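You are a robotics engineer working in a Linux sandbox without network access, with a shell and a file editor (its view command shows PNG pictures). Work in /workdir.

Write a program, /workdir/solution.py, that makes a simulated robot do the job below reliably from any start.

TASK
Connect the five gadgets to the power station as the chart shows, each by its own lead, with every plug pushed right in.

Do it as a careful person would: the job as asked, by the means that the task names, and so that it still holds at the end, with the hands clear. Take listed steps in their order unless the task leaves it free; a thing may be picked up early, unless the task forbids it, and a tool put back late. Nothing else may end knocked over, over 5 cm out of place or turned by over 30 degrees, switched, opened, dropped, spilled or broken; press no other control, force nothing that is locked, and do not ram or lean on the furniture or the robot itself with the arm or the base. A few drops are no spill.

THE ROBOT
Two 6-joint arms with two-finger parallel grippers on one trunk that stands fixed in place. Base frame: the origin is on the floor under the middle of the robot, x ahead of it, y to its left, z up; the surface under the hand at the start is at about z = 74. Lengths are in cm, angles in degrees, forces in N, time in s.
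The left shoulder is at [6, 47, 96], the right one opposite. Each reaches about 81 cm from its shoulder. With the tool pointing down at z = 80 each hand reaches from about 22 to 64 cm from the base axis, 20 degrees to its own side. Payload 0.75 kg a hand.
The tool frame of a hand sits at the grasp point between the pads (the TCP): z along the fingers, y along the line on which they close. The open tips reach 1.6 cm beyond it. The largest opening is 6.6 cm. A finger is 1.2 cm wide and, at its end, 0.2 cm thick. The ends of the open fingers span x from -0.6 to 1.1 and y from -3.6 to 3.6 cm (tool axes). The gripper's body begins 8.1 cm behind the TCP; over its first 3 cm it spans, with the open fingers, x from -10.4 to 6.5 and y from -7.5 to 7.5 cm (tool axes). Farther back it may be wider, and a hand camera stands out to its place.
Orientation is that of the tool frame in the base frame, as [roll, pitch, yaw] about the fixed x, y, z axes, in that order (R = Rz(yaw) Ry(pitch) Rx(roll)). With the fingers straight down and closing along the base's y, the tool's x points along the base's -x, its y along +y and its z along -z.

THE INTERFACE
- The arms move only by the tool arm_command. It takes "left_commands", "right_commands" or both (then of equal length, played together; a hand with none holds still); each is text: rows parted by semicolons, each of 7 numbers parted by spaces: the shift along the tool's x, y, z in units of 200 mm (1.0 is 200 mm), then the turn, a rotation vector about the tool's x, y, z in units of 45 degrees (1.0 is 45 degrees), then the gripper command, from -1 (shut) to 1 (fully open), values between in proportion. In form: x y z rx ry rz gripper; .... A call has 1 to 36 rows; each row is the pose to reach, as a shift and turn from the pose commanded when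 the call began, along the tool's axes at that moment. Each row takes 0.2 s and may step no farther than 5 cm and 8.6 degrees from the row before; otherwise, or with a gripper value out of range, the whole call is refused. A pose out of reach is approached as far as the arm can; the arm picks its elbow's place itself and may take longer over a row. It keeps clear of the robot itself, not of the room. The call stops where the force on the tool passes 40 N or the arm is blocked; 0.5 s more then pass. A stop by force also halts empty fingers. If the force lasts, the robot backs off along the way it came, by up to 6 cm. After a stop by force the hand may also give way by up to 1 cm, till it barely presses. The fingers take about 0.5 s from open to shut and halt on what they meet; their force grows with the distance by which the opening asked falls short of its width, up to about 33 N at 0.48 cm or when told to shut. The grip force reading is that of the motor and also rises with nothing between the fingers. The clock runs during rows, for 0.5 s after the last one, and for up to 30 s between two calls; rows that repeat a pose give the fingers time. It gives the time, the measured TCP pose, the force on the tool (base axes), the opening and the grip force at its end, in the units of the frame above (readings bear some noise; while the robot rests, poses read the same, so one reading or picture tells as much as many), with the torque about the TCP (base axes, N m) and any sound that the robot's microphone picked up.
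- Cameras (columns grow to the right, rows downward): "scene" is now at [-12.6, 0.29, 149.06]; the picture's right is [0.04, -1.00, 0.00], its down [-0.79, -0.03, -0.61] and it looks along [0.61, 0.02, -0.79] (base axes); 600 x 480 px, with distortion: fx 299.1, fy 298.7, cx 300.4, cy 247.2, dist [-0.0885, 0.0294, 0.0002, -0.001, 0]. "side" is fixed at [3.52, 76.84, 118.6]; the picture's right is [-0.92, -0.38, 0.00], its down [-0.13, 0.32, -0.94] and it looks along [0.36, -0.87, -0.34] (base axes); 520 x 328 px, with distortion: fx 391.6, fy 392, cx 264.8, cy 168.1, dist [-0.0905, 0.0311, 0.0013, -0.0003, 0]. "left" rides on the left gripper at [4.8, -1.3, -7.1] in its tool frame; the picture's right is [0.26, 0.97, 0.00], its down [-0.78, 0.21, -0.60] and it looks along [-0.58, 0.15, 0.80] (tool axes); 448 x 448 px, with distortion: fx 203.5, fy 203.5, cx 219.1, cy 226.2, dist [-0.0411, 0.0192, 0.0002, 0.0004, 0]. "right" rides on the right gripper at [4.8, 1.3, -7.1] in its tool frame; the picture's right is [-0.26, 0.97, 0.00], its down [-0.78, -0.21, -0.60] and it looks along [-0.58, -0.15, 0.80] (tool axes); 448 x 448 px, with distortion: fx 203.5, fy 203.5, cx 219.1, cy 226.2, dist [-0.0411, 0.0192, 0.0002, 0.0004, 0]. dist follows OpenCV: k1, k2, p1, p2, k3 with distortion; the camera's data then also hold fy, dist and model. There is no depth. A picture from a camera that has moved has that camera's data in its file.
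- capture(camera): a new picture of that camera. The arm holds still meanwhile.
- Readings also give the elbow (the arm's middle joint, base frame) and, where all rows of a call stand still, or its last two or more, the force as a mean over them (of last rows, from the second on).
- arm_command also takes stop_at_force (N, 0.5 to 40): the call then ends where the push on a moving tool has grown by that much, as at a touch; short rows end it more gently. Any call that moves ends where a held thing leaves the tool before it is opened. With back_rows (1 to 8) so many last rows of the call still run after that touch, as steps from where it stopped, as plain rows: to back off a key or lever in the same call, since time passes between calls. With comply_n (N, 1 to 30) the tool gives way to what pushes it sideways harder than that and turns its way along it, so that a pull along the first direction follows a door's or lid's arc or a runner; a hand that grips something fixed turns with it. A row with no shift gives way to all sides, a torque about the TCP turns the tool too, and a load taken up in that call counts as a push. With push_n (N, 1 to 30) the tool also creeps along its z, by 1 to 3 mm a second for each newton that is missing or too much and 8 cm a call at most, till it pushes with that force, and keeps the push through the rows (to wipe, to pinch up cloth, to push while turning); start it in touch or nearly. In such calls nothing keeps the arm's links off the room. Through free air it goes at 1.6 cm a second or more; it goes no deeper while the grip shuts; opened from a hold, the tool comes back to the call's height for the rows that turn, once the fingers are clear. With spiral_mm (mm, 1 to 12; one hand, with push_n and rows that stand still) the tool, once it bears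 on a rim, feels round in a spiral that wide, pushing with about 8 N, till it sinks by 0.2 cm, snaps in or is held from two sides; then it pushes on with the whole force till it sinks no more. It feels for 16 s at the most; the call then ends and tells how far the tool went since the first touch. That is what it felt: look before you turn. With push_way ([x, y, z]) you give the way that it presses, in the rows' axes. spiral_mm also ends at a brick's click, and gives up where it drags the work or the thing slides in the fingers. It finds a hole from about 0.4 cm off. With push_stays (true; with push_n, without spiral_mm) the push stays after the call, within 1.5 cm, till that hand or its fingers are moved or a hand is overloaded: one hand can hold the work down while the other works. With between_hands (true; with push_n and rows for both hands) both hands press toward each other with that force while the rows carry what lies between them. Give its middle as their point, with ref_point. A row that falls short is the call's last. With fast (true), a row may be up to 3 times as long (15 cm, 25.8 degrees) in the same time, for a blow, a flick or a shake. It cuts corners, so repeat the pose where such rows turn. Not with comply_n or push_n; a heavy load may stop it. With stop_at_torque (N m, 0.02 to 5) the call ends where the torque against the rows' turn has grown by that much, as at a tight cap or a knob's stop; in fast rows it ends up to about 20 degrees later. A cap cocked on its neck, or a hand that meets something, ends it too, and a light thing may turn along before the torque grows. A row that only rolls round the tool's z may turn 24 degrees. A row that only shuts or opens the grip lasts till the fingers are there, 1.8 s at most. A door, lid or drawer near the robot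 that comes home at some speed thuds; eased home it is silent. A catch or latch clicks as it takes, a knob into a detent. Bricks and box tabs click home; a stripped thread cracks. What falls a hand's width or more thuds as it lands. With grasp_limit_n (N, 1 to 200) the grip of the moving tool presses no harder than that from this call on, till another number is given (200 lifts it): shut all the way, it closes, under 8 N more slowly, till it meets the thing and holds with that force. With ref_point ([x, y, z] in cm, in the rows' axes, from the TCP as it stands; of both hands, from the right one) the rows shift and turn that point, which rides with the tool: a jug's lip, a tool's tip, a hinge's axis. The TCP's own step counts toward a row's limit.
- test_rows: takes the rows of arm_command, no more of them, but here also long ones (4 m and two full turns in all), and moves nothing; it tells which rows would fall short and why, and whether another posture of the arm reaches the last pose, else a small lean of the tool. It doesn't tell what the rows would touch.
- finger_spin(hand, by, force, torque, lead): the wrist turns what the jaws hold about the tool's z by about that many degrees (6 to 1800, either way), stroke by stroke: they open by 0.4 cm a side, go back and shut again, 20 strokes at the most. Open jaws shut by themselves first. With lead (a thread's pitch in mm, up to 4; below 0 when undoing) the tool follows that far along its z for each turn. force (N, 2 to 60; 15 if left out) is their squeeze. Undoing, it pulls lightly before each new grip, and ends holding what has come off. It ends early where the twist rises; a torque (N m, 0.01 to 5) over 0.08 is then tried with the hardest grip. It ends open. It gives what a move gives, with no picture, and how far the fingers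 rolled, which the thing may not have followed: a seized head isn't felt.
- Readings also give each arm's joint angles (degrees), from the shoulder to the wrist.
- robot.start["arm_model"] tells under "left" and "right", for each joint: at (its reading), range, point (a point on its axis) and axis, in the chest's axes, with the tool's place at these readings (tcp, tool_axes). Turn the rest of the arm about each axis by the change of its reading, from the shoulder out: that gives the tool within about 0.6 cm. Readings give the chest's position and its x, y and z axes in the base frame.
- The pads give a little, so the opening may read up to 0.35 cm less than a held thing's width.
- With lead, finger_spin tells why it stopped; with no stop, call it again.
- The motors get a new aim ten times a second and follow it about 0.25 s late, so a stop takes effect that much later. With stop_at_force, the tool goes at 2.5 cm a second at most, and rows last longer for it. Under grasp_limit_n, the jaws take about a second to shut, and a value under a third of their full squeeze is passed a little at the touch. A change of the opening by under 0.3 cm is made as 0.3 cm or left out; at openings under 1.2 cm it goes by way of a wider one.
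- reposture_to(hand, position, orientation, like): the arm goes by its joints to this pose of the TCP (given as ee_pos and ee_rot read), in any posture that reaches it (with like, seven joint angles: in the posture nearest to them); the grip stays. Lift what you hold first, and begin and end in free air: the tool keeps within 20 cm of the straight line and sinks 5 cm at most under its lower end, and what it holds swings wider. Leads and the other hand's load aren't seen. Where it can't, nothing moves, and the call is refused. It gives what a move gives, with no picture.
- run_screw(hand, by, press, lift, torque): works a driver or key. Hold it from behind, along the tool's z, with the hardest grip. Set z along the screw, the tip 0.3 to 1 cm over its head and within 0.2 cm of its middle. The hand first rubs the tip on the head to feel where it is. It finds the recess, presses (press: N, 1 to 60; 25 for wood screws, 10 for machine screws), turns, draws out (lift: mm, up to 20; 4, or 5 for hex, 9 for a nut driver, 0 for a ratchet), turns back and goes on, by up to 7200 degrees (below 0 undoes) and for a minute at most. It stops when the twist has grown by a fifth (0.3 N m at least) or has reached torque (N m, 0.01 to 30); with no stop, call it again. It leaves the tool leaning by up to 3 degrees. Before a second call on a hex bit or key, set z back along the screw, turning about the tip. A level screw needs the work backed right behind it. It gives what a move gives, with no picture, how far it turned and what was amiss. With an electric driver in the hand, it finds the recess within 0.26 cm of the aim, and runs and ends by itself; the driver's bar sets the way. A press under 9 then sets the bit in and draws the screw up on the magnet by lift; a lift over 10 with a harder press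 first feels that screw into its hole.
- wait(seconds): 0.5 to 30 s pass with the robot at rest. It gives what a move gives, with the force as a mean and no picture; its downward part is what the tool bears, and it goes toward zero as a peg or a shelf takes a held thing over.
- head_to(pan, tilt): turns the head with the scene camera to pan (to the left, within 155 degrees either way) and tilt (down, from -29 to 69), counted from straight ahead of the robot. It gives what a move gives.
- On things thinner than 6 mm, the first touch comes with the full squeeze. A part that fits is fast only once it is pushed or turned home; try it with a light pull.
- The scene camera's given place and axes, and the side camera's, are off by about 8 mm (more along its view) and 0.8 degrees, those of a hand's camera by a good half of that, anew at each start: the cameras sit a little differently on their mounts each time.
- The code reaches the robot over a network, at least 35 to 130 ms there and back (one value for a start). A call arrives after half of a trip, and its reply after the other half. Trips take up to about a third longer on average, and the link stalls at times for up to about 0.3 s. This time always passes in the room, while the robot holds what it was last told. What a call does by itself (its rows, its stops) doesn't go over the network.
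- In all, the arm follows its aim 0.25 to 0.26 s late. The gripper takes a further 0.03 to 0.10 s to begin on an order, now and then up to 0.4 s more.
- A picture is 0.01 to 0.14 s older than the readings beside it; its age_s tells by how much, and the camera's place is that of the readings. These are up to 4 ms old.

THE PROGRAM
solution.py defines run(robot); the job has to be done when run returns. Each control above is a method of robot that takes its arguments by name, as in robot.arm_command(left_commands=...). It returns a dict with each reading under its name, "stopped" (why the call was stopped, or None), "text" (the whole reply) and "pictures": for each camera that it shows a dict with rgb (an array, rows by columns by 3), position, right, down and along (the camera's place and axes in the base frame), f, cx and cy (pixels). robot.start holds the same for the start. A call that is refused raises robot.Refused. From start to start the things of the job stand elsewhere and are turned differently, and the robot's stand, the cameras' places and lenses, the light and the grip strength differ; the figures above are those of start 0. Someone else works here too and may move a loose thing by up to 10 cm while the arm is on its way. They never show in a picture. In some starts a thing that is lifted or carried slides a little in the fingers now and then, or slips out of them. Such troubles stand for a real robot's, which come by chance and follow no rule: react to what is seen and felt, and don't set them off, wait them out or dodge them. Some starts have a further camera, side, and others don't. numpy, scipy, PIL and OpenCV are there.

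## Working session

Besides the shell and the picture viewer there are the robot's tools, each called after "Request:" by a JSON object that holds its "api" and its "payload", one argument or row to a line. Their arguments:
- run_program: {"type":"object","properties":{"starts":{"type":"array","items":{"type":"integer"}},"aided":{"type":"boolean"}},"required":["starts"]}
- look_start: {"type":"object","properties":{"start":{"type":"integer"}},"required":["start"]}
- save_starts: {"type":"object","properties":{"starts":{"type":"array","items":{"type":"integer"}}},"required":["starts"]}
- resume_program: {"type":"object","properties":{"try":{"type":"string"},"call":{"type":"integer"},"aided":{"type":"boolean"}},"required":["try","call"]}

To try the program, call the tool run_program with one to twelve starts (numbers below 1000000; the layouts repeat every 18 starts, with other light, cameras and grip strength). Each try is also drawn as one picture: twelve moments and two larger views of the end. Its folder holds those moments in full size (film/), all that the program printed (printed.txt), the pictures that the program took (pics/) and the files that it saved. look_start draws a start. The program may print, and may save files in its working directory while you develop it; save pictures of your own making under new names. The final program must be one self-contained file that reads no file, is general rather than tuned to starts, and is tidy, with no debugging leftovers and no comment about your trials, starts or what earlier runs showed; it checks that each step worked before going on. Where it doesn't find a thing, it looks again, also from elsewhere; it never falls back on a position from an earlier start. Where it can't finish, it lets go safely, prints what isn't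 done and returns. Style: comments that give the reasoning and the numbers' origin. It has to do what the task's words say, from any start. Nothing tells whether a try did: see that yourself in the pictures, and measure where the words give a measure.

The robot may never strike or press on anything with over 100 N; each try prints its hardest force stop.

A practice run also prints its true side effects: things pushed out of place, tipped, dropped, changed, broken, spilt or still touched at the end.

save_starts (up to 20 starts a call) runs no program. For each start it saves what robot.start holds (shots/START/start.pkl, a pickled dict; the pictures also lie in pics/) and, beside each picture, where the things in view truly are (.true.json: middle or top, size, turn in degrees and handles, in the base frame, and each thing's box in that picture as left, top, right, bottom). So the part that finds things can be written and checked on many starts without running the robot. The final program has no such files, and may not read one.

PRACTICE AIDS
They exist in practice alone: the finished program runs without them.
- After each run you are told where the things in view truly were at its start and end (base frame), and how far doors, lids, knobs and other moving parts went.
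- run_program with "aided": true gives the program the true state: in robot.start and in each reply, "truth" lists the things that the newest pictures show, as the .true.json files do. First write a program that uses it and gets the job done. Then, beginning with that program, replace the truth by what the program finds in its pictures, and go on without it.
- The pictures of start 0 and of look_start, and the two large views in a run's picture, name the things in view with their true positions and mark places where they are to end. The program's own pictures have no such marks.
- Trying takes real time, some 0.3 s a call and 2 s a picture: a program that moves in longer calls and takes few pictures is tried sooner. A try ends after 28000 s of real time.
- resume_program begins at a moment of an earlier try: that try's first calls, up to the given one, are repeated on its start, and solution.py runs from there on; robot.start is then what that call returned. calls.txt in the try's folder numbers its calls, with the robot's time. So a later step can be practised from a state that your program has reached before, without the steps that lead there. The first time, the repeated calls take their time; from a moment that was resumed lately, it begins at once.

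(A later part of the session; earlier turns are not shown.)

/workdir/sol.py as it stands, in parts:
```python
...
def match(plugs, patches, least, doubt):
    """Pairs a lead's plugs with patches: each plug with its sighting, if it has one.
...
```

```bash
cd /workdir && cat src/g_job.py src/h_find.py src/i_grip.py
```

```text
# ------------------------------------------------------------------- the job

HEAD_POSES = ((0, 50), (-12, 42), (12, 46))     # pan and tilt; the others are for a second look
MOST_STEPS, MOST_SETBACKS = 60, 8               # an untroubled job takes about 17 steps
GRIP_BEHIND = 0.25          # fingertips behind the body's middle leave its front in view


class Grasp:
    """A way to take a plug: the arm, its tilt, and whether it comes from the nose's end."""

    def __init__(self, arm, tilt, backwards=False):
        self.arm, self.tilt, self.backwards = arm, tilt, backwards

    def pose(self, place, height=0.0, along=-GRIP_BEHIND):
        """The tool's pose with its fingertips on either side of a plug at place, and so high."""
        axes = hand_axes(self.tilt, heading(place) + 180 * self.backwards)
        x, y, _ = apply(level(place), along * X) - axes @ FINGERTIP
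        return pose(axes, (x, y, height - np.min(TOES @ axes[2])))


def footing(place, height=0.0):
    """The fingertips' x, y, z and yaw at a plug that lies at place."""
    return np.array([*place[:2, 3], height, heading(place)])


def turned_back(footings, backwards):
    yaw = (footings[..., 3:] + 180 * backwards + 180) % 360 - 180
    return np.concatenate([footings[..., :3], yaw], -1)


class Job:
    def __init__(self, robot):
        self.robot, self.kit = robot, Kit()
        self.board = None       # the board's pose in the base frame
        self.drift = spread(0, 0)       # how far it may have slid since it was last seen
        self.head_error = None
        self.arms = [Arm(self, 'left'), Arm(self, 'right')]
        self.plugs = []
        self.room = None        # see room_map
        self.snaps = self.pops = 0      # a plug snaps as it goes home, and pops as it leaves

    def other(self, arm):
        return self.arms[arm is self.arms[0]]

    def call(self, control, **arguments):
        reply = getattr(self.robot, control)(**arguments)
        heard = ' '.join(row for row in reply['text'].splitlines() if row.startswith('heard'))
        self.snaps += heard.count('snap')
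        self.pops += heard.count('pop')
        return reply

    def picture(self, camera):
        return View(self.call('capture', camera=camera)['pictures'][camera])

    def note(self, *a, **k): pass  #D

    # -- finding the board and calibrating the arms on it

    def overview(self, head_poses=HEAD_POSES):
        """A picture from the head, with its camera placed by the board's edges."""
        for arm in self.arms:
            arm.park()
        height = TABLE_Z + BOARD_THICKNESS
        for pan, tilt in head_poses:
            self.call('head_to', pan=pan, tilt=tilt)
            view = self.picture('scene')
            found = None
            if self.board is not None:
                found = view.search(self.kit.edges, self.head_error @ self.board,
                                    spread(0.5, 0.4), 500, 1, (4, 3, 2))
            if found is None or found.share < 0.5:
                # The board may lie anywhere between the hands' reaches of 22 and 64 cm.
                found = view.search(self.kit.edges, at(41, 0, height),
                                    spread((7, 8, 0.6), (0.7, 0.7, 6)), 40000, 6)
            self.note('overview', found.agreeing, found.visible)
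            if found.share > 0.4:
                break
        else:
            raise Setback('the board with the station is not to be seen')
        view.camera = inv(found.pose) @ view.given
        seen = level(found.pose if self.board is None else inv(self.head_error) @ found.pose, height)
        if self.board is None:
            self.board, self.head_error = seen, found.pose @ inv(seen)
        elif norm(step_to(self.board, seen) * (1, 1, 0, 0, 0, 30)) > 0.7:
            self.note('board moved', step_to(self.board, seen))
            self.board, self.drift = seen, spread((0.3, 0.3, 0), (0, 0, 0.5))
        for housing in self.kit.housings:
            self.follow(view, housing)
        return view

    def follow(self, view, housing):
        """Finds a housing anew if it has left its place, as it does when its lead is pulled."""
        there = view.fit(housing.edges, housing.pose, spread((0.15, 0.15, 0.05), 0.3))
        self.note('housing', housing.name, there.agreeing, there.visible)
        if there.share < 0.75:
            found = view.search(housing.edges, housing.pose, spread((3, 1.5, 0.05), (0.3, 0.3, 8)))
            if found.share > max(there.share + 0.2, 0.6):
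                housing.pose = level(found.pose)
                self.note('housing moved', housing.name, housing.pose[:2, 3], heading(housing.pose))

    def measure_camera(self, view, shift, degrees, far_off=True):
        """Finds a hand camera's pose from the board; the errors turn about the wrist."""
        cov = spread(shift, degrees, lever=-apply(view.tool, WRIST))
        found = (view.search if far_off else view.fit)(self.kit.edges, np.eye(4), cov)
        view.measured = inv(found.pose) @ view.camera
        return found

    def calibrate(self, arm):
        """The readings are 2 to 6 degrees off, and a socket allows 0.1 cm; the camera, which
        sees both the fingers and the housings, closes that gap."""
        self.other(arm).park()
        for x, y in ((-9, 22), (-4, 16), (-12, 28)):
            arm.move(pose(hand_axes(0), (x, y * arm.sign, 11)), opening=FULL_OPENING, pace=4)
            pair = [arm.look()]
            arm.set_opening(4.3)
            if arm.fit_mount(pair + [arm.look()]):
                break
        else:
            raise Setback(f'the {arm.side} camera does not show its fingers clearly')
        views, good = [], []
        # x, y, z, tilt and yaw: high up at first, then spread over where the hand will work.
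        for x, y, z, tilt, yaw in ((-5, 22, 14, 12, 0), (-4, 10, 11, 22, -8), (-2, 3, 7, 30, 0),
                                   (-8, 14, 7, 25, 25), (2, 19, 5.5, 15, 0), (1, 29, 6, 20, -12),
                                   (-6, 26, 9, 28, -30), (-1, 9, 6, 16, 0)):
            target = pose(hand_axes(tilt, yaw * arm.sign), (x, y * arm.sign, z))
            arm.move(arm.within_reach(target), opening=FULL_OPENING)
            view = arm.look()
            views.append(view)
            found = self.measure_camera(view, *((0.4, 1.2) if len(good) > 1 else (0.8, 3.0)))
            if found.share > 0.4 and found.agreeing > 50:
                good.append(view)
                arm.fit_errors(good)
        good = []
        for view in views:      # once more, now that the guesses are close
            arm.place_view(view)
            if self.measure_camera(view, 0.2, 0.6, far_off=False).share > 0.4:
                good.append(view)
        if len(good) < 4 or np.sum(arm.fit_errors(good) < 5) < 4:
            raise Setback(f'the {arm.side} arm could not be calibrated')
        for view in good:
            arm.place_view(view)
            view.camera = view.measured
        return good

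    def look(self, arm):
        """A hand picture, used first to follow the board, which creeps under hard pushes."""
        view = arm.look()
        self.hide_plugged(view)
        self.drift = self.drift + spread((0.02, 0.02, 0), (0, 0, 0.02))
        cov = self.drift + spread(0.06, 0.25, lever=-view.camera[:3, 3])
        if self.drift[0, 0] > 0.15 ** 2:
            found = view.search(self.kit.edges, np.eye(4), cov, 1000, 2, (5, 3, 2))
        else:
            found = view.fit(self.kit.edges, np.eye(4), cov)
        self.note('board', found.agreeing, found.visible, step_to(np.eye(4), found.pose) * (1, 1, 1, 57, 57, 57))
        if found.agreeing > 40 and found.share > 0.35:
            gain = self.drift @ np.linalg.inv(cov)
            step = gain @ step_to(np.eye(4), found.pose)
            self.board = self.board @ moved(np.eye(4), step * (1, 1, 0, 0, 0, 1))
            self.drift = self.drift - gain @ (cov - found.cov) @ gain.T
        arm.place_view(view)
        return view

    def hide_plugged(self, view):
        for plug in self.plugs:
            if plug.state != 'loose':
                plug.hide_in(view, plug.home, 3)


    # -- finding plugs

    def survey(self):
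        """Rough places of the loose plugs from the head. Returns all likely ones by colour."""
        view = self.overview()
        to_camera = inv(view.camera)
        trunk = box_corners(np.array([TRUNK_SHADOW - 10, 0, self.board[2, 3]]), (20, 100, 0))
        view.hide(apply(to_camera @ inv(self.board), trunk), 0)
        for arm in self.arms:
            view.hide(apply(to_camera @ arm.tool(), np.vstack([PALM, box_corners(Z, (2, 8, 2))])), 4)
        self.room = room_map(view, self.kit)
        self.hide_plugged(view)
        colours, places = Colours(view, self.kit), {}
        for colour in LEADS:
            loose = [p for p in self.plugs if p.colour == colour and p.state == 'loose']
            if not loose:
                continue
            patches = spot_plugs(colours, colour, [p.kind for p in loose], (-5, 0), 45)
            places[colour] = [p[0].pose[:2, 3] for p in patches if p[0].score > 0.35]
            for plug, sighting in match(loose, patches, 0.45, 0.3):
                if plug.pose is None or norm((sighting.pose - plug.pose)[:2, 3]) > 1.5:
                    plug.pose = sighting.pose
        self.note('survey', view=view)
        return places

    def look_at(self, place):
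        """Holds the fingertips of the arm that reaches best 7 cm over a place, and looks."""
        over = at(min(place[0], 2), place[1], 0)

        def trouble(choice):
            arm, target = choice
            return max(norm(arm.to_shoulder(apply(target, WRIST))), LONGEST_REACH - 3) + arm.parked / 2

        arm, target = min(((arm, Grasp(arm, tilt).pose(over, 7, 0)) for tilt in (15, 25)
                           for arm in self.arms), key=trouble)
        self.travel(arm, arm.within_reach(target), opening=FULL_OPENING)
        return self.look(arm)

    def spot(self, view, plug, middle, half):
        """Looks for the plug around middle, noting its mate too if that shows."""
        self.hide_plugged(view)
        colours = Colours(view, self.kit)
        ends = [p for p in (plug, plug.mate) if p.state == 'loose']
        patches = spot_plugs(colours, plug.colour, [p.kind for p in ends], middle, half)
        for patch in patches: self.note('patch', [(s.kind, round(float(s.score), 2)) for s in patch], patch[0].pose[:3, 3], heading(patch[0].pose))  #D
        # A plug in the open scores 0.8 or more; one that cords hide in part scores less.
        found = dict(match(ends, patches, max(0.6 - 0.07 * plug.setbacks, 0.45), 0.15))
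        for end, sighting in found.items():
            if end is plug or sighting.score > 0.7:
                end.pose = sighting.pose
        self.note('spot', view=view, plug=plug)
        return colours if plug in found else None

    def find(self, plug):
        """Looks where the plug was, then where the head sees its colour, then everywhere."""
        def places():
            if plug.pose is not None:
                yield plug.pose[:2, 3]
            yield from self.survey()[plug.colour]
            yield from itertools.product((0, -11), (30, 15, 0, -15, -30))

        looked = []
        for place in places():
            while all(norm(np.subtract(place, p)) > 3 for p in looked):
                looked.append(place)
                if self.spot(self.look_at(place), plug, place, 10):
                    if norm(plug.pose[:2, 3] - place) <= 3:
                        return
                    place = plug.pose[:2, 3]    # from aside, a raised cord can pass for a plug
        plug.pose = None
        raise Setback(f'the {plug.name} is not to be seen')

    # -- taking and leaving a plug

    def travel(self, arm, target, **how):
        """Up, across and down, keeping short of the housings."""
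        self.other(arm).park()
        arm.rise()
        way = [arm.raised(T) for T in ([target] if arm.parked else [arm.tool(), target])]
        if len(way) == 2 and abs(way[0][1, 3] - way[1][1, 3]) > 4:
            way[1:1] = [at(min(2 - T[0, 3], 0), 0, 0) @ T for T in way]
        yaws = [np.degrees(np.arctan2(-T[0, 1], T[1, 1])) for T in (arm.tool(), target)]
        if abs(yaws[0] - yaws[1]) > 150:        # the last joint must turn by way of its middle
            middle = len(way) // 2
            way.insert(middle, arm.within_reach(pose(hand_axes(0, np.mean(yaws)), way[middle][:3, 3])))
        arm.move(*way, target, **how)

    def hover(self, grasp, plug):
        """Looks at the plug from just above it. Returns the cords that lie near it."""
        before = plug.pose
        self.travel(grasp.arm, grasp.pose(plug.pose, 4.5), opening=FULL_OPENING)
        colours = self.spot(self.look(grasp.arm), plug, plug.pose[:2, 3], 3)
        if not colours or abs(heading(inv(level(before)) @ level(plug.pose))) > 25:
            raise Setback(f'the {plug.name} no longer lies as it did')
        return cords_near(colours, plug)

    def straddle(self, grasp, plug, along=-GRIP_BEHIND):
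        """Lowers the open fingers round the plug, to 0.2 cm over the board."""
        arm = grasp.arm
        arm.move(grasp.pose(plug.pose, 3, along), opening=plug.width + 2 * FINGER_PLAY)
        arm.nudge(grasp.pose(plug.pose, 2, along))
        view = arm.look()
        found = view.fit(plug.edges(), plug.pose, lying_spread(plug.pose, 0.15, 3))
        self.note('low', found.agreeing, found.visible, step_to(plug.pose, found.pose) * (1, 1, 1, 57, 57, 57), view=view, plug=plug)
        if found.share < 0.25:
            raise Setback(f'the {plug.name} no longer lies as it did')
        plug.pose = found.pose
        for height in (1.3, 0.7, 0.2, 0.2, 0.1):
            arm.nudge(grasp.pose(plug.pose, height, along))
            if arm.toe_height() < 0.33:
                break

    def grip(self, grasp, plug):
        """Takes the plug by its sides, level and with its underside even with the fingertips.

        A picture can tell neither its pitch nor its height well enough, and its cord may
        hold it tilted. So it is first held lightly, and pressed flat as the fingers slide down.
        """
        arm = grasp.arm
        self.straddle(grasp, plug)
        above = arm.toe_height()  #D
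        arm.set_opening(0, grasp_limit_n=3)
        bulky = arm.gap > plug.width + 0.15
        light = arm.gap  #D
        floor = arm.touch_down()
        arm.set_opening(0, grasp_limit_n=200)
        self.note('grip', above, floor, arm.toe_height(), light, arm.gap)
        tool = arm.tool()
        middle = apply(tool, apply(inv(tool), plug.pose[:3, 3]) * (1, 0, 1))
        across = -tool[:3, 1] if grasp.backwards else tool[:3, 1]
        ahead = unit(np.cross(across, Z))
        lies = pose(np.c_[ahead, across, np.cross(ahead, across)],
                    (*middle[:2], floor + plug.height / 2))
        # The pads read 0.1 cm less than they hold.
        if plug.kind != 'barrel' and abs(arm.gap + 0.1 - plug.height) < 0.1:
            self.tip_over(grasp, plug)
            raise Setback(f'the {plug.name} stood on its edge')
        # A cord that is pinched with the plug shows far more in the light grip than in the hard.
        if not -0.08 < arm.gap - plug.held_gap < (0.035 if bulky else 0.08):
            raise Setback(f'the fingers closed to {arm.gap:.2f} cm on the {plug.name}')
        arm.plug, arm.held = plug, inv(tool) @ lies

    def tip_over(self, grasp, plug):
        """Lets go of a plug with the hand rolled by 40 degrees; it topples from 32 on.

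        This is done well short of the housings, and the other way if its cord turns it back.
        """
        arm, place = grasp.arm, level(plug.pose)
        place[0, 3] = min(place[0, 3], -5)
        lean = np.sign(place[:3, 1] @ arm.to_shoulder(place[:3, 3])) * (-1) ** plug.tipped
        plug.tipped += 1
        upright = Grasp(arm, min(grasp.tilt, 15), grasp.backwards).pose(place)
        axes = about(place[:3, 0], -40 * lean) @ upright[:3, :3]
        target = arm.within_reach(pose(axes, place[:3, 3] + 1.5 * Z - axes @ FINGERTIP))
        self.travel(arm, at(0, 0, 2) @ target, pace=2)
        arm.reach(target)
        arm.set_opening(2.4)
        arm.shift(by(*-5 * axes[:, 2]), pace=1)

    def drag(self, grasp, plug, cords):
        """Draws a plug 3.5 cm away from the cords at it, by its freest part, be that the sleeve."""
        arm, start = grasp.arm, level(plug.pose)

        def gain(shift):
            target = grasp.pose(start @ at(*shift), 0.6)
            reachable = norm(arm.to_shoulder(apply(target, WRIST))) < LONGEST_REACH + 1
            return 10 * (reachable and self.kit.clear_of(target, 4)) + np.mean(
                [clearance(cords, share * shift[:2], (1.8, plug.width / 2)) for share in (.3, .6, 1)])

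        shift = max((about(Z, a) @ (3.5 * X) for a in range(0, 360, 20)), key=gain)
        along = max((-2, -0.8, 0.5), key=lambda x: clearance(cords, (x, 0), plug.finger_room))
        self.note('drag', plug.name, along, shift)
        self.straddle(grasp, plug, along)
        arm.set_opening(0, grasp_limit_n=12)
        arm.shift(by(*start[:3, :3] @ shift + 0.4 * Z), pace=1)
        arm.set_opening(plug.width + 2 * FINGER_PLAY, grasp_limit_n=200)
        plug.pose = start @ at(*shift) @ inv(start) @ plug.pose

    def pick(self, grasp, plug):
        """A cord that got between the fingers would be carried off and pulled from its socket."""
        cords = self.hover(grasp, plug)
        free = clearance(cords, (-GRIP_BEHIND, 0), plug.finger_room)
        self.note('cords', plug.name, free)
        if free < 0 and plug.dragged < 3:
            plug.dragged += 1
            self.drag(grasp, plug, cords)
            raise Setback(f'a cord lay against the {plug.name}')
        self.grip(grasp, plug)
        grasp.arm.rise()

    def see_held(self, arm, view, along, with_nose=True):
        """Refines the held plug's place along the fingers, and makes sure it has not slid."""
        plug = arm.plug
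        if abs(arm.gap - plug.held_gap) > 0.15:
            raise Setback(f'the {plug.name} slipped in the fingers')
        guess = view.tool @ arm.held
        arm.hide_fingers(view, [-arm.sign])     # the other finger is behind the plug
        rear = box_corners(np.array([-1.9, 0, -0.2]), (1.4, plug.width, plug.height - 0.4))
        view.hide(apply(inv(view.camera) @ guess, rear), 4, 0)
        model, axes = plug.edges(with_nose), guess[:3, :3]
        found = view.fit(model, guess, spread((along, 0.03, 0.01), (0.3, 0.3, 0.6), axes=axes))
        # The pads set it sideways better than the picture can tell.
        arm.held = arm.held @ at((inv(guess) @ found.pose)[0, 3], 0, 0)
        # Left free, the fit of a plug that sits well wanders by few pixels or gains few edges.
        free = view.search(model, found.pose, spread((0.4, 0.03, 0.3), (0.5, 8, 0.6), axes=axes),
                           2000, 3, (4, 3, 2))
        ends = [view.pixels(apply(f.pose, [plug.tip, -plug.tip])) for f in (found, free)]
        self.note('held', found.agreeing, free.agreeing, found.visible, np.abs(ends[0] - ends[1]).max(), step_to(guess, found.pose) * (1, 1, 1, 57, 57, 57), view=view, plug=plug, held=arm.held)
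        if np.abs(ends[0] - ends[1]).max() > 7 and free.agreeing >= found.agreeing + 12:
            arm.held = inv(view.tool) @ free.pose
            # Taking it anew is surer than trusting the picture for how it now sits.
            if plug.setbacks < 3:
                raise Setback(f'the {plug.name} slid in the fingers')

    def put_down(self, arm, place):
        def tool_for(height):
            return level(place, height + arm.plug.height / 2) @ inv(arm.held)

        self.travel(arm, tool_for(2.5), pace=2)
        for height in (1, 0.15):
            arm.nudge(tool_for(height))
        self.release(arm)

    def release(self, arm):
        plug = arm.plug
        plug.pose = arm.tool() @ arm.held
        arm.plug = arm.held = None
        arm.set_opening(plug.width + 1.3)
        arm.rise()
```

```bash
cd /workdir && cat src/j_insert.py src/k_plan.py; ls hooks; cat tmp/mkres.py
```

```text
    # -- plugging in

    def see_socket(self, view, plug, socket, cov, far_off=False):
        """Improves a socket's pose and its covariance by a hand's picture."""
        self.hide_plugged(view)
        cov = cov + spread((0.025, 0.025, 0.005), 0.15, lever=socket[:3, 3] - view.camera[:3, 3])
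        found = (view.search if far_off else view.fit)(plug.socket_edges, socket, cov)
        self.note('socket', found.agreeing, found.visible, step_to(plug.socket, found.pose) * (1, 1, 1, 57, 57, 57), np.sqrt(np.diag(found.cov)[:3]), view=view, plug=plug, socket=found.pose)
        return found if found.share > 0.3 else Fit(socket, cov, 0, found.visible)

    def visit_socket(self, grasp, plug):
        """Holds the open hand over the socket and finds it. Returns the picture too."""
        over = grasp.pose(plug.socket, plug.socket[2, 3] + 3, -3)
        self.travel(grasp.arm, over, opening=FULL_OPENING)
        view = self.look(grasp.arm)
        for shift, yaw in ((0.22, 1), (1.5, 6)):
            cov = self.drift + spread((shift, shift, 0.22), (0.3, 0.3, yaw))
            found = self.see_socket(view, plug, plug.socket, cov, far_off=True)
            if found.share > 0.45:
                break
        if not found.agreeing:
            raise Setback(f'the {plug.housing.name} is not where it was')
        if norm(step_to(plug.socket, found.pose) * (1, 1, 0, 0, 0, 20)) > 0.6:
            plug.housing.pose = level(found.pose @ inv(plug.socket) @ plug.housing.pose)
            self.note('housing moved', plug.housing.name, plug.housing.pose[:2, 3], heading(plug.housing.pose))
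        return view, found.pose

    def feel_socket(self, grasp, plug):
        """The socket's pose, with its height taken from touching the board in front of it.

        Looking down at 45 degrees, the camera can hardly tell lower from farther.
        """
        arm, (_, socket) = grasp.arm, self.visit_socket(grasp, plug)
        spots = [level(socket) @ at(x, y, 0) for y in (0, 1, -1, 2.5, -2.5) for x in (-2.5, -4, -6)]
        spot = spots[np.argmax(np.minimum(self.room(np.array(spots)[:, :2, 3]), 1.6))]
        arm.move(grasp.pose(spot, 5, 0), grasp.pose(spot, 2.5, 0), opening=0.5)
        for height in (1.3, 0.5):
            arm.nudge(grasp.pose(spot, height, 0))
        height = arm.touch_down() + plug.socket[2, 3]
        self.note('floor', spot[:2, 3] - socket[:2, 3], height - plug.socket[2, 3], height - socket[2, 3])
        # If the two disagree by a cord's thickness, the fingers were on a cord.
        return level(socket, height if height < socket[2, 3] + 0.35 else socket[2, 3])

    @staticmethod
    def facing(arm, socket, short, up=0.0):
        """The tool's pose with the plug's tip so far short of a socket and above its axis."""
        return level(socket, socket[2, 3] + up) @ at(-short - arm.plug.tip[0], 0, 0) @ inv(arm.held)

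    def approach(self, arm, socket):
        """Brings the plug up to the socket, looking at both. Returns the socket's pose."""
        plug, height = arm.plug, socket[2, 3]
        arm.move(self.facing(arm, socket, 6.5, 3), self.facing(arm, socket, 5.5, 1.2), pace=1.5)
        cov, fits = spread((0.15, 0.15, 0.03), (0.3, 0.3, 0.7)), []
        for short in (4.2, 2.8, 1.6):
            arm.reach(self.facing(arm, socket, short), 0.3)
            view = arm.look()
            plug.hide_in(view, view.tool @ arm.held)
            fits.append(self.see_socket(view, plug, socket, cov))
            socket, cov = fits[-1].pose, fits[-1].cov
            self.see_held(arm, view, 0.02, short > 3)
            if len(fits) > 1 and all(f.visible > 15 and not f.agreeing for f in fits[-2:]):
                raise Setback(f'the {plug.housing.name} is not where it was')
        return level(socket, height)

    def line_up(self, arm, socket):
        """Brings the plug's tip to the socket's mouth, always moving forward, so that no joint
        has slack to take up when the push begins."""
        for short in (1.2, 0.9, 0.65, 0.4) + (0.15,) * 6:
            # Steps that go only part of the way sideways average out the motors' scatter.
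            arm.nudge(self.facing(arm, socket, short), np.array([1, .7, .7, .7, .7, .7]))
            tip = apply(inv(socket) @ arm.tool() @ arm.held, arm.plug.tip)
            if short < 0.4 and np.all(np.abs(tip[1:]) < 0.08):
                break

    def push(self, arm, socket, hardest=33):
        """Feeds the nose in gently, then presses it home. Returns how far it got."""
        plug, snaps, way = arm.plug, self.snaps, socket[:3, 0]

        def tip():
            return apply(inv(socket) @ arm.tool() @ arm.held, plug.tip)

        def lead(force):
            return arm.give(arm.held[:3, 3], force * way)

        def follow(command, gone):
            back_in_line = step_to(arm.tool(), self.facing(arm, socket, -tip()[0]))
            return arm.stepped(command, by(*gone * way) + 0.5 * back_in_line)

        depth = tip()[0] + 0.15
        arm.shift(by(*0.25 * way))
        pressing, steady = 0, arm.command
        for force in (2, 4, 6) + (8,) * 12:
            gone, depth = tip()[0] - depth, tip()[0]
            self.note('push', pressing, tip(), step_to(arm.tool(), self.facing(arm, socket, 0))[3:] * 57)
            if (force == pressing and gone < 0.2) or norm(tip()[1:]) > 0.4 or self.snaps > snaps:
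                break
            steady = arm.stepped(follow(steady, max(gone, 0)), lead(force - pressing))
            pressing = force
            arm.send([steady], rest=3)
        first = depth
        self.drift = self.drift + spread((0.2, 0.1, 0), (0, 0, 0.2))
        for force in range(15, hardest + 1, 3):
            missed = force > 18 and depth < min(first + 0.06, 0.3)
            if self.snaps > snaps or missed or norm(tip()[1:]) > 0.4 or depth > first + 1.6:
                break
            peak = arm.stepped(steady, lead(force - pressing))
            if not arm.send([peak] * 3 + [steady], pace=4.9, rest=1) and self.snaps == snaps:
                self.note('stop', force, tip())
                if tip()[0] < first - 0.3:      # after the force stop, the robot has backed off
                    return 'missed'
                arm.send([steady], pace=0.7)
            gone, depth = tip()[0] - depth, tip()[0]
            self.note('push', force, tip(), step_to(arm.tool(), self.facing(arm, socket, 0))[3:] * 57)
            steady = follow(steady, gone)
        arm.send([arm.stepped(steady, -lead(pressing))], rest=2)
        result = 'home' if self.snaps > snaps else 'missed' if missed or depth < 0.3 else 'stuck'
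        self.note('result', plug.name, result, view=arm.look(), plug=plug, held=arm.held)
        return result

    def insert(self, arm, socket):
        plug = arm.plug
        self.see_held(arm, arm.look(), 0.2)
        self.travel(arm, self.facing(arm, socket, 6.5, 3), pace=2)
        # A nose that is a little low rides up into the socket; one that is high wedges.
        for aside, up in ((0, -0.06), (0, 0.08), (0, -0.2), (0.14, -0.06), (-0.14, -0.06)):
            socket = self.approach(arm, socket)
            aim = socket @ at(0, aside, up)
            self.line_up(arm, aim)
            self.note('aim', plug.name, aside, up, socket[:3, 3], arm.gap, view=(v := arm.look()), plug=plug, held=arm.held)
            result = self.push(arm, aim)
            if result == 'stuck':       # in a slack grip, the socket sets the plug straight
                arm.set_opening(0, grasp_limit_n=1)
                arm.set_opening(0, grasp_limit_n=200)
                result = self.push(arm, aim)
            if result == 'home':
                plug.state = 'in'
                return self.release(arm)
            for _ in range(3):
                arm.shift(by(*-0.55 * socket[:3, 0]))
            if result == 'stuck':
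                break
        raise Setback(f'the {plug.name} did not go into its socket')

    def inspect(self, plug):
        """Looks at a plug that should be in, and pushes it back if it has worked out a little."""
        grasp = self.easiest([self.strain_inserting(arm, plug) for arm in self.arms])
        arm, (view, socket) = grasp.arm, self.visit_socket(grasp, plug)
        arm.place_view(view)
        home = socket @ at(-BODY_LENGTH / 2, 0, 0)
        play = spread((0.3, 0.03, 0.02), (1, 1, 7), lever=-1.5 * home[:3, 0], axes=home[:3, :3])
        found = view.search(plug.edges(False), home, play, 2000, 4, (4, 3, 2))
        out = -apply(inv(socket) @ found.pose, BODY_LENGTH / 2 * X)[0]
        self.note('inspect', plug.name, found.agreeing, found.visible, out, heading(inv(home) @ found.pose), view=view, plug=plug, socket=socket)
        # Over two fifths of the edges agree where there is a plug, under one where there is none.
        if found.share < 0.3:
            plug.state, plug.pose = 'loose', None
        elif out < 0.2:         # the picture tells this to about 0.15 cm
            plug.state = 'checked'
        elif plug.pushed_again == 2:
            plug.state = 'doubtful'
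        else:
            plug.pushed_again += 1
            self.note('push again', plug.name, out)
            underside = found.pose[2, 3] - plug.height / 2
            arm.move(grasp.pose(found.pose, underside + 2.5), opening=plug.width + 2 * FINGER_PLAY)
            for over in (1.3, 0.5, 0):
                arm.reach(grasp.pose(found.pose, underside + over))
            arm.set_opening(0)
            arm.plug, arm.held = plug, inv(arm.tool()) @ found.pose
            self.push(arm, socket, hardest=15 + 9 * plug.pushed_again)
            self.release(arm)
    # -- choosing arms, places and the order

    def strain_at(self, arm, plug, backwards=False):
        """The arm's strain at the lying plug with each of TILTS."""
        clear = [self.kit.clear_of(Grasp(arm, tilt, backwards).pose(plug.pose), 3) for tilt in TILTS]
        return np.where(clear, arm.strain(turned_back(footing(plug.pose), backwards)), np.inf)

    def strain_inserting(self, arm, plug):
        """The same at its socket. Under 12 degrees, the hand's body would near the housings."""
        height = plug.home[2, 3] - plug.height / 2
        return np.where(TILTS < 12, np.inf, arm.strain(footing(plug.home, height)))

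    def easiest(self, strains):
        side, tilt = np.unravel_index(np.argmin(strains), np.shape(strains))
        return Grasp(self.arms[side], TILTS[tilt])

    def carry(self, plug, wished_y=None, loops=()):
        """Lays the plug on a free place: the nearest outside the loops if any are given, else
        one near wished_y from which an arm can take it to its socket."""
        places = np.array(list(itertools.product(np.arange(-15, 3.1), np.arange(-32, 32.1, 0.5),
                                                 [0], range(-75, 76, 15))), float)
        ahead = np.c_[np.cos(np.radians(places[:, 3])), np.sin(np.radians(places[:, 3]))]
        spines = places[:, None, :2] + SPINE[:, None] * ahead[:, None]
        room = self.room(spines).min(1)
        for course in loops:
            noses, index = np.unique(np.round(2 * spines[:, -1]) / 2, axis=0, return_inverse=True)
            room = np.minimum(room, outside(course, noses)[index.ravel()] - LOOP_MARGIN)
        way = np.linalg.norm(places[:, :2] - plug.pose[:2, 3], axis=1)
        away = spines[:, 0] - tail(plug.mate.place)
        cost = np.maximum(3 - room, 0) ** 2 + np.maximum(6 - room, 0) / 3       # crowding
        cost += np.abs(places[:, 3]) / 40 + way / (5 if loops else 40)
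        cost += np.maximum(np.linalg.norm(away, axis=1) - EASY_SPAN + 4, 0)
        # A cord whose ends change sides curls, and then rolls and swings a plug that is let go.
        cost += 3 * ramp(away[:, 1] * side_of(plug), 4, 0)
        if wished_y is not None:
            cost += np.abs(places[:, 1] - wished_y) / 5
        if not loops:
            # Even without a curl, a plug swings some 40 degrees away from its mate.
            swung = places + np.outer(np.sign(away[:, 1]), (0, 0, 0, 40))
            taking = [(np.maximum(arm.strain(places, 1.0), arm.strain(swung))
                       + self.strain_inserting(arm, plug)).min(1) for arm in self.arms]
            cost += np.minimum(np.min(taking, 0), 30)
        ways = list(itertools.product(self.arms, (False, True)))
        total = cost[:, None] + [(arm.strain(turned_back(places, back)) + self.strain_at(arm, plug, back)) / 2
                                 + 2 * back for arm, back in ways]
        way, k, tilt = np.unravel_index(np.argmin(total), total.shape)
        if not np.isfinite(total[way, k, tilt]):
            raise Setback(f'the {plug.name} is out of reach')
        (arm, backwards), (x, y, _, yaw) = ways[way], places[k]
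        self.note('carry', plug.name, arm.side, TILTS[tilt], places[k], 'room', room[k], 'cost', total[way, k, tilt], 'back' * backwards)
        self.pick(Grasp(arm, TILTS[tilt], backwards), plug)
        self.put_down(arm, pose(about(Z, yaw), (x, y, 0)))
        plug.set_aside += bool(loops)

    def connect(self, plug):
        """Plugs it in, or lays it where the arm that reaches its socket better can take it."""
        inserting = np.array([self.strain_inserting(arm, plug) for arm in self.arms])
        total = inserting + [self.strain_at(arm, plug) for arm in self.arms]
        if total.min() > inserting.min() + 2.5 + 1.5 * plug.carried:
            plug.carried += 1
            return self.carry(plug)
        grasp = self.easiest(total)
        self.note('direct', plug.name, grasp.arm.side, grasp.tilt, total.min())
        socket = self.feel_socket(grasp, plug)
        self.pick(grasp, plug)
        self.insert(grasp.arm, socket)

    def next_step(self, waiting):
        """Chooses a plug and what to do with it."""
        order = lead_order(waiting)
        first = order[0]
        for plug in (shut_in(first, waiting) + under(loop(first), first, waiting))[:1]:
            if (lead_on(plug) > 0 and span(plug) < EASY_SPAN
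                    and not under(cord_course(plug.home, plug.mate.place), plug, waiting)):
                return plug, self.connect
            earlier = order[:[p.colour for p in order].index(plug.colour)]
            return plug, lambda p: self.carry(p, loops=[loop(q) for q in earlier])
        ends = [p for p in (first, first.mate) if p in waiting]
        plug = min(ends, key=lambda p: (0, span(p)) if lead_on(p) > 0 else (1, lead_on(p)))
        if len(ends) == 2 and span(plug) > EASY_SPAN:     # it would drag its mate along
            beyond = plug.mate.socket[1, 3] + 6 * np.sign(plug.socket[1, 3] - plug.mate.socket[1, 3])
            return plug, lambda p: self.carry(p, beyond)
        return plug, self.connect

    def let_go(self, arm):
        """After a setback: lays back what the arm still holds, and takes the hand away."""
        if arm.plug and arm.plug.state == 'loose' and abs(arm.gap - arm.plug.held_gap) < 0.5:
            with contextlib.suppress(Setback):
                self.put_down(arm, arm.plug.pose)
        arm.plug = arm.held = None
        if arm.opening == 0:
            arm.set_opening(3, grasp_limit_n=200)
        arm.park()

    def prepare(self):
        for pan, tilt in HEAD_POSES:
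            view = self.overview([(pan, tilt), *HEAD_POSES])
            chart = read_chart(view)
            self.note('chart', chart and ' '.join(a[0] + b[0] for a, b in chart), view=view)
            if chart:
                break
        else:
            raise Setback('the chart could not be read')
        for arm in self.arms:
            self.calibrate(arm)
        for port, (colour, name) in enumerate(chart, 1):
            gadget = next(g for g in self.kit.gadgets if g.name == name)
            ends = Plug(colour, self.kit.station, port), Plug(colour, gadget)
            ends[0].mate, ends[1].mate = ends[::-1]
            self.plugs += ends

    def work(self):
        """Goes on step by step, each from a fresh look, until every plug is seen to be in."""
        for _ in range(MOST_STEPS):
            self.checkpoint()  #D
            plug = None
            try:
                if not self.plugs:
                    self.prepare()
                waiting = [p for p in self.plugs if p.state == 'loose' and p.setbacks < MOST_SETBACKS]
                unchecked = [p for p in self.plugs if p.state == 'in']
                if not waiting and not unchecked:
                    return
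                self.survey()
                if self.pops or not waiting:
                    for plug in unchecked:
                        self.inspect(plug)
                    self.pops = 0
                    continue
                for plug in waiting:
                    if plug.pose is None:
                        self.find(plug)
                for other in self.plugs:        # any cord that is moved may pull at them
                    other.state = 'loose' if other.state == 'loose' else 'in'
                found = []      # a close look may show that the head took one end for the other
                while (step := self.next_step(waiting))[0] not in found:
                    plug = step[0]
                    self.find(plug)
                    found.append(plug)
                plug, action = step
                action(plug)
            except (Setback, self.robot.Refused) as setback:
                print(f'Setback: {setback}.')
                self.note('Setback', setback)
                if plug:
                    plug.setbacks += 1
                for arm in self.arms:
                    self.let_go(arm)
aid.py
bodymap.py
fric.py
main.py
plan.py
pop.py
px.py
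px0.py
rec.py
roll.py
# usage: mkres.py RUN CALL hook...   builds solution.py that resumes from a checkpoint
import sys,pickle,glob,subprocess
run,n=sys.argv[1],int(sys.argv[2])
ck=pickle.load(open(glob.glob(f'/workdir/runs/{run}*/ck.pkl')[0],'rb'))
subprocess.run(['python3','/workdir/build.py']+sys.argv[3:])
open('/workdir/solution.py','a').write(f'\nRESUME=({n},{ck[n]!r})\n')
```

```bash
cd /workdir && cat hooks/roll.py && ls runs | tail -12 && cat runs/029*/printed.txt | head -60
```

```text
def run(robot):
    job=restore(robot)[0]; job.survey()
    plug=[p for p in job.plugs if p.name=='white small plug'][0]; arm=job.arms[0]; grasp=Grasp(arm,15)
    def tr(tag):
        v=arm.look(); r=truth_in_board(job,plug.name); keep(job,v,'held',plug=plug.name,kind=plug.kind,held=inv(v.tool)@plug.pose)
        return f"{tag} g{arm.gap:.2f} t{arm.toe_height():.2f}"+(f" z{r[0][2,3]:.1f} top{r[1]['foot_top_z'][1]-74.9:.1f} p{r[1]['tilt']}" if r else '')
    try:
      for var in VARS:
        job.find(plug); job.hover(grasp,plug)
        arm.move(grasp.pose(plug.pose,3),opening=plug.width+1.4)
        for h in (2,1.3,0.8): arm.nudge(grasp.pose(plug.pose,h))
        o=[tr('open')]
        for c in var.split():
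            if c[0]=='h':
                for _ in range(3):
                    arm.nudge(grasp.pose(plug.pose,float(c[1:])))
                    if arm.toe_height()<float(c[1:])+0.1: break
            elif c[0]=='f': arm.set_opening(0,grasp_limit_n=float(c[1:])); o.append(tr(c))
            elif c=='d': arm.touch_down(); o.append(tr(c))
        print(var,'::',' | '.join(o))
        arm.set_opening(2.7,grasp_limit_n=200); arm.rise()
    finally: dump(job)
VARS=['h0.4 f3 f200 f3 d f200','h0.55 f3 d f200','h0.45 f200 f3 d f200','h0.5 f8 d f200','h0.5 f1 d f200']
027_start1
027_start15
027_start6
027_start7
027_start8
027_start9
028_start6
029_start15
o00
o02
o03
o13
h0.4 f3 f200 f3 d f200 :: open g2.69 t0.78 z0.7 top1.3 p90 | f3 g1.46 t0.15 z0.6 top1.3 p91 | f200 g1.37 t0.15 z0.6 top1.3 p91 | f3 g1.44 t0.14 z0.6 top1.2 p90 | d g1.44 t0.09 z0.6 top1.2 p90 | f200 g1.34 t0.09 z0.6 top1.2 p90
h0.55 f3 d f200 :: open g2.69 t0.73 z0.7 top1.3 p90 | f3 g1.27 t0.47 z0.5 top1.1 p87 | d g1.27 t0.09 z0.4 top0.9 p90 | f200 g1.20 t0.09 z0.4 top0.8 p90
h0.45 f200 f3 d f200 :: open g2.69 t0.92 z0.7 top1.3 p90 | f200 g1.39 t0.29 z0.6 top1.3 p90 | f3 g1.46 t0.29 z0.6 top1.3 p90 | d g1.42 t0.07 z0.6 top1.2 p90 | f200 g1.20 t0.07 z0.5 top1.0 p89
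h0.5 f8 d f200 :: open g2.69 t0.72 z0.7 top1.3 p90 | f8 g1.46 t0.35 z0.7 top1.4 p90 | d g1.25 t0.09 z0.5 top1.1 p86 | f200 g1.20 t0.08 z0.5 top1.1 p86
h0.5 f1 d f200 :: open g2.69 t0.59 z0.7 top1.3 p90 | f1 g1.46 t0.34 z0.6 top1.2 p90 | d g1.27 t0.10 z0.5 top1.0 p87 | f200 g1.20 t0.10 z0.5 top1.0 p87
```

```bash
cd /workdir && grep -h " grip " runs/027*/log.txt | awk '{print $3,$4,$6,$7}' | sort -k4 -n | awk '{printf "%s | ", $0} NR%8==0{print ""}'
```

```text
0.17 -0.15 1.18 1.07 | 0.2 -0.0 1.15 1.07 | 0.23 0.01 1.18 1.07 | 0.04 -0.09 1.2 1.08 | 0.09 -0.21 1.17 1.08 | 0.1 -0.37 1.18 1.08 | 0.11 -0.02 1.18 1.08 | 0.12 -0.05 1.17 1.08 | 
0.14 -0.0 1.18 1.08 | 0.19 -0.07 1.15 1.08 | 0.3 0.03 1.14 1.08 | 0.31 0.05 1.18 1.08 | 0.32 -0.11 1.18 1.08 | 0.05 -0.13 1.12 1.09 | 0.08 -0.04 1.17 1.09 | 0.14 -0.07 1.12 1.09 | 
0.22 -0.02 1.12 1.09 | -0.04 -0.04 1.17 1.1 | 0.13 0.08 1.19 1.1 | 0.2 -0.09 1.19 1.1 | 0.23 -0.26 1.2 1.1 | 0.28 -0.06 1.14 1.1 | 0.28 -0.1 1.18 1.1 | 0.31 -0.0 1.14 1.1 | 
0.21 -0.08 1.18 1.11 | 0.2 -0.2 1.27 1.17 | 0.3 -0.04 1.28 1.17 | -0.01 -0.17 1.29 1.18 | 0.08 -0.07 1.29 1.18 | 0.12 -0.12 1.29 1.18 | 0.12 0.1 1.29 1.18 | 0.2 -0.12 1.26 1.18 | 
0.2 0.0 1.26 1.18 | -0.12 -0.19 1.28 1.19 | 0.12 -0.08 1.28 1.19 | 0.12 -0.09 1.28 1.19 | 0.18 -0.01 1.28 1.19 | 0.29 -0.13 1.28 1.19 | -0.02 -0.06 1.28 1.2 | -0.1 -0.11 1.26 1.2 | 
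0.09 -0.18 1.29 1.2 | 0.13 -0.09 1.29 1.2 | 0.13 0.04 1.29 1.2 | 0.14 -0.13 1.29 1.2 | 0.14 -0.2 1.29 1.2 | 0.16 0.15 1.27 1.2 | 0.18 0.02 1.28 1.2 | 0.21 0.07 1.27 1.2 | 
0.25 0.1 1.28 1.2 | 0.25 0.1 1.28 1.2 | 0.28 -0.06 1.27 1.2 | 0.3 0.08 1.44 1.2 | 0.3 0.23 1.27 1.2 | 0.33 -0.18 1.27 1.2 | 0.05 -0.22 1.28 1.21 | 0.06 0.05 1.3 1.21 | 
0.17 -0.03 1.28 1.21 | 0.28 0.23 1.28 1.21 | 0.14 0.09 1.49 1.39 | 0.14 0.1 1.49 1.39 | 0.16 0.11 1.49 1.39 | 0.22 0.1 1.49 1.39 | 0.32 0.1 1.49 1.39 | 0.14 0.1 1.51 1.42 | 
0.2 0.11 1.49 1.42 | -0.03 -0.14 1.67 1.58 | -0.08 -0.14 1.67 1.58 | 0.16 -0.47 1.68 1.58 | 0.19 0.01 1.67 1.58 | 0.22 -0.2 1.67 1.58 | 0.23 -0.12 1.67 1.58 | 0.25 0.15 1.67 1.58 | 
0.27 -0.13 1.67 1.58 | -0.03 -0.12 1.66 1.59 | -0.12 -0.11 1.66 1.59 | 0.04 -0.05 1.66 1.59 | 0.04 -0.16 1.66 1.59 | 0.1 0.06 1.66 1.59 | 0.14 -0.13 1.66 1.59 | 0.15 -0.14 1.68 1.59 | 
0.16 -0.03 1.66 1.59 | 0.16 -0.13 1.68 1.59 | 0.16 -0.17 1.68 1.59 | 0.16 0.03 1.66 1.59 | 0.19 0.05 1.68 1.59 | 0.22 -0.11 1.68 1.59 | 0.27 -0.16 1.68 1.59 | 0.29 -0.12 1.66 1.59 | 
0.31 0.04 1.68 1.59 | -0.09 -0.11 1.67 1.6 | 0.02 -0.06 1.68 1.6 | 0.06 -0.08 1.68 1.6 | 0.09 -0.12 1.68 1.6 | 0.16 -0.07 1.68 1.6 | 0.19 0.05 1.68 1.6 | 0.21 -0.16 1.68 1.6 | 
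0.23 -0.08 1.68 1.6 | 0.25 -0.21 1.68 1.6 | 0.27 -0.12 1.68 1.6 | 0.28 -0.2 1.68 1.6 | 0.31 -0.02 1.68 1.6 | 0.31 -0.14 1.68 1.6 | 0.32 -0.12 1.68 1.6 | 0.04 -0.13 1.68 1.61 | 
0.06 -0.06 1.67 1.61 | 0.08 0.04 1.68 1.61 | 0.14 -0.07 1.67 1.61 | 0.15 -0.05 1.67 1.61 | 0.16 0.12 1.68 1.61 | 0.17 -0.12 2.95 1.61 | 0.18 -0.3 1.68 1.61 | 0.32 0.01 1.68 1.61 | 
0.33 -0.14 2.0 1.83 | 
```

```bash
cd /workdir && grep -n -B8 -A3 " grip .* 2.95 " runs/027*/log.txt | cut -c1-220; grep -n -B4 -A3 " grip .* 2.0 1.83" runs/027*/log.txt | cut -c1-220
```

```text
runs/027_start6/log.txt-1481-[1235] spot err [ 0.08  0.28 -0.2 ] -2 84 [74.8, 76.2]
runs/027_start6/log.txt-1482-[1235] cords black wide plug 0.59
runs/027_start6/log.txt-1483-[1237] nudge [ 0.06  0.    0.01  0.15 -0.02  0.1 ]
runs/027_start6/log.txt-1484-[1238] low 47 62 [-0.06 -0.09 -0.04 -0.94  0.92  1.14] err [ 0.17  0.39 -0.2 ] -2 85 [74.8, 76.1]
runs/027_start6/log.txt-1485-[1239] nudge [-0.02  0.02  0.04  0.07 -0.07  0.32]
runs/027_start6/log.txt-1486-[1240] nudge [ 0.12  0.06  0.   -0.21 -0.2  -0.15]
runs/027_start6/log.txt-1487-[1241] nudge [ 0.09  0.09 -0.18 -0.14 -0.27 -0.15]
runs/027_start6/log.txt-1488-[1242] nudge [ 0.04  0.27  0.02  0.33  0.08 -0.2 ]
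runs/027_start6/log.txt:1489:[1245] grip 0.17 -0.12 -0.11 2.95 1.61
runs/027_start6/log.txt-1490-[1247] held 8 15 47 24.25 [-0.05 -0.05 -0.   -0.    0.   -0.  ] err [ 1.22  1.4  -0.57] 17.9
runs/027_start6/log.txt-1491-[1250] nudge [ 0.03  0.1   0.03 -0.02  0.01  0.16]
runs/027_start6/log.txt-1492-[1251] socket 32 35 [ 0.18  0.11 -0.08  0.07 -0.29  0.16] [0.06 0.02 0.03]
runs/027_start6/log.txt-782-[734] nudge [-0.17  0.38 -1.    0.54  1.12  0.4 ]
runs/027_start6/log.txt-783-[735] nudge [-0.06  0.3  -0.44  0.19  0.52  0.62]
runs/027_start6/log.txt-784-[736] nudge [-0.06  0.3  -0.23  0.19  0.24  0.46]
runs/027_start6/log.txt-785-[739] heard: pop
runs/027_start6/log.txt:786:[739] grip 0.33 -0.14 -0.14 2.0 1.83
runs/027_start6/log.txt-787-[739] Setback the fingers closed to 1.83 cm on the black wide plug
runs/027_start6/log.txt-788-[742] CK {}
runs/027_start6/log.txt-789-[744] overview 258 354
```

```bash
cd /workdir && python3 - <<'E'
import glob,re,numpy as np
rows=[]
for f in sorted(glob.glob('runs/02[67]*/log.txt')):
    name=None
    for l in open(f):
        if ' direct ' in l: name=' '.join(l.split()[2:4]); k=0
        m=re.match(r'\[(\d+)\] held (\d+) (\d+) (\d+) ([\d.]+) \[(.*?)\](?: err \[(.*?)\] (\S+))?',l)
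        if m:
            a,b,v=map(int,m.groups()[1:4]); e=np.array(m.group(7).split(),float) if m.group(7) else None
            rows.append((f.split('/')[1],int(m.group(1)),name,k,a,b,v,float(m.group(5)),e,m.group(8))); k+=1
import collections
by=collections.defaultdict(list)
for r in rows: by[r[2]].append(r[4]/max(r[6],1))
for k in by: print(k,len(by[k]),np.round(np.percentile(by[k],[0,5,25,50]),2))
for r in rows:
    if r[4]/max(r[6],1)<0.3: print(r)
E
```

```text
purple wide 24 [0.11 0.12 0.36 0.5 ]
red small 24 [0.5  0.54 0.6  0.66]
red wide 24 [0.4  0.48 0.6  0.66]
black wide 38 [0.06 0.17 0.61 0.7 ]
black small 28 [0.47 0.49 0.54 0.62]
yellow wide 24 [0.34 0.47 0.58 0.67]
yellow small 24 [0.31 0.4  0.58 0.67]
white wide 32 [0.19 0.32 0.45 0.56]
white small 24 [0.41 0.47 0.55 0.62]
purple small 24 [0.42 0.48 0.53 0.6 ]
('027_start1', 126, 'purple wide', 1, 10, 33, 36, 3.01, array([ 0.34,  0.08, -0.18]), '-0.8')
('027_start1', 128, 'purple wide', 2, 5, 30, 35, 2.15, array([ 0.41,  0.16, -0.18]), '-1.2')
('027_start1', 130, 'purple wide', 3, 9, 20, 36, 2.9, array([ 0.38,  0.1 , -0.23]), '-1.2')
('027_start1', 822, 'white wide', 1, 7, 20, 36, 2.5, array([ 0.19,  0.03, -0.17]), '-0.1')
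('027_start15', 372, 'black wide', 2, 8, 20, 35, 3.02, array([-0.04, -0.01, -0.36]), '-0.2')
('027_start15', 374, 'black wide', 3, 6, 21, 35, 3.01, array([-0.01,  0.01, -0.28]), '0.4')
('027_start6', 126, 'purple wide', 1, 6, 27, 43, 3.12, array([ 0.23,  0.2 , -0.34]), '-1.0')
('027_start6', 128, 'purple wide', 2, 4, 25, 37, 2.55, array([ 0.27,  0.19, -0.31]), '-1.0')
('027_start6', 130, 'purple wide', 3, 4, 28, 36, 2.13, array([ 0.21,  0.26, -0.26]), '0.2')
('027_start6', 1247, 'black wide', 0, 8, 15, 47, 24.25, array([ 1.22,  1.4 , -0.57]), '17.9')
('027_start6', 1251, 'black wide', 1, 3, 32, 47, 23.47, array([ 1.69,  0.23, -0.51]), '18.0')
```

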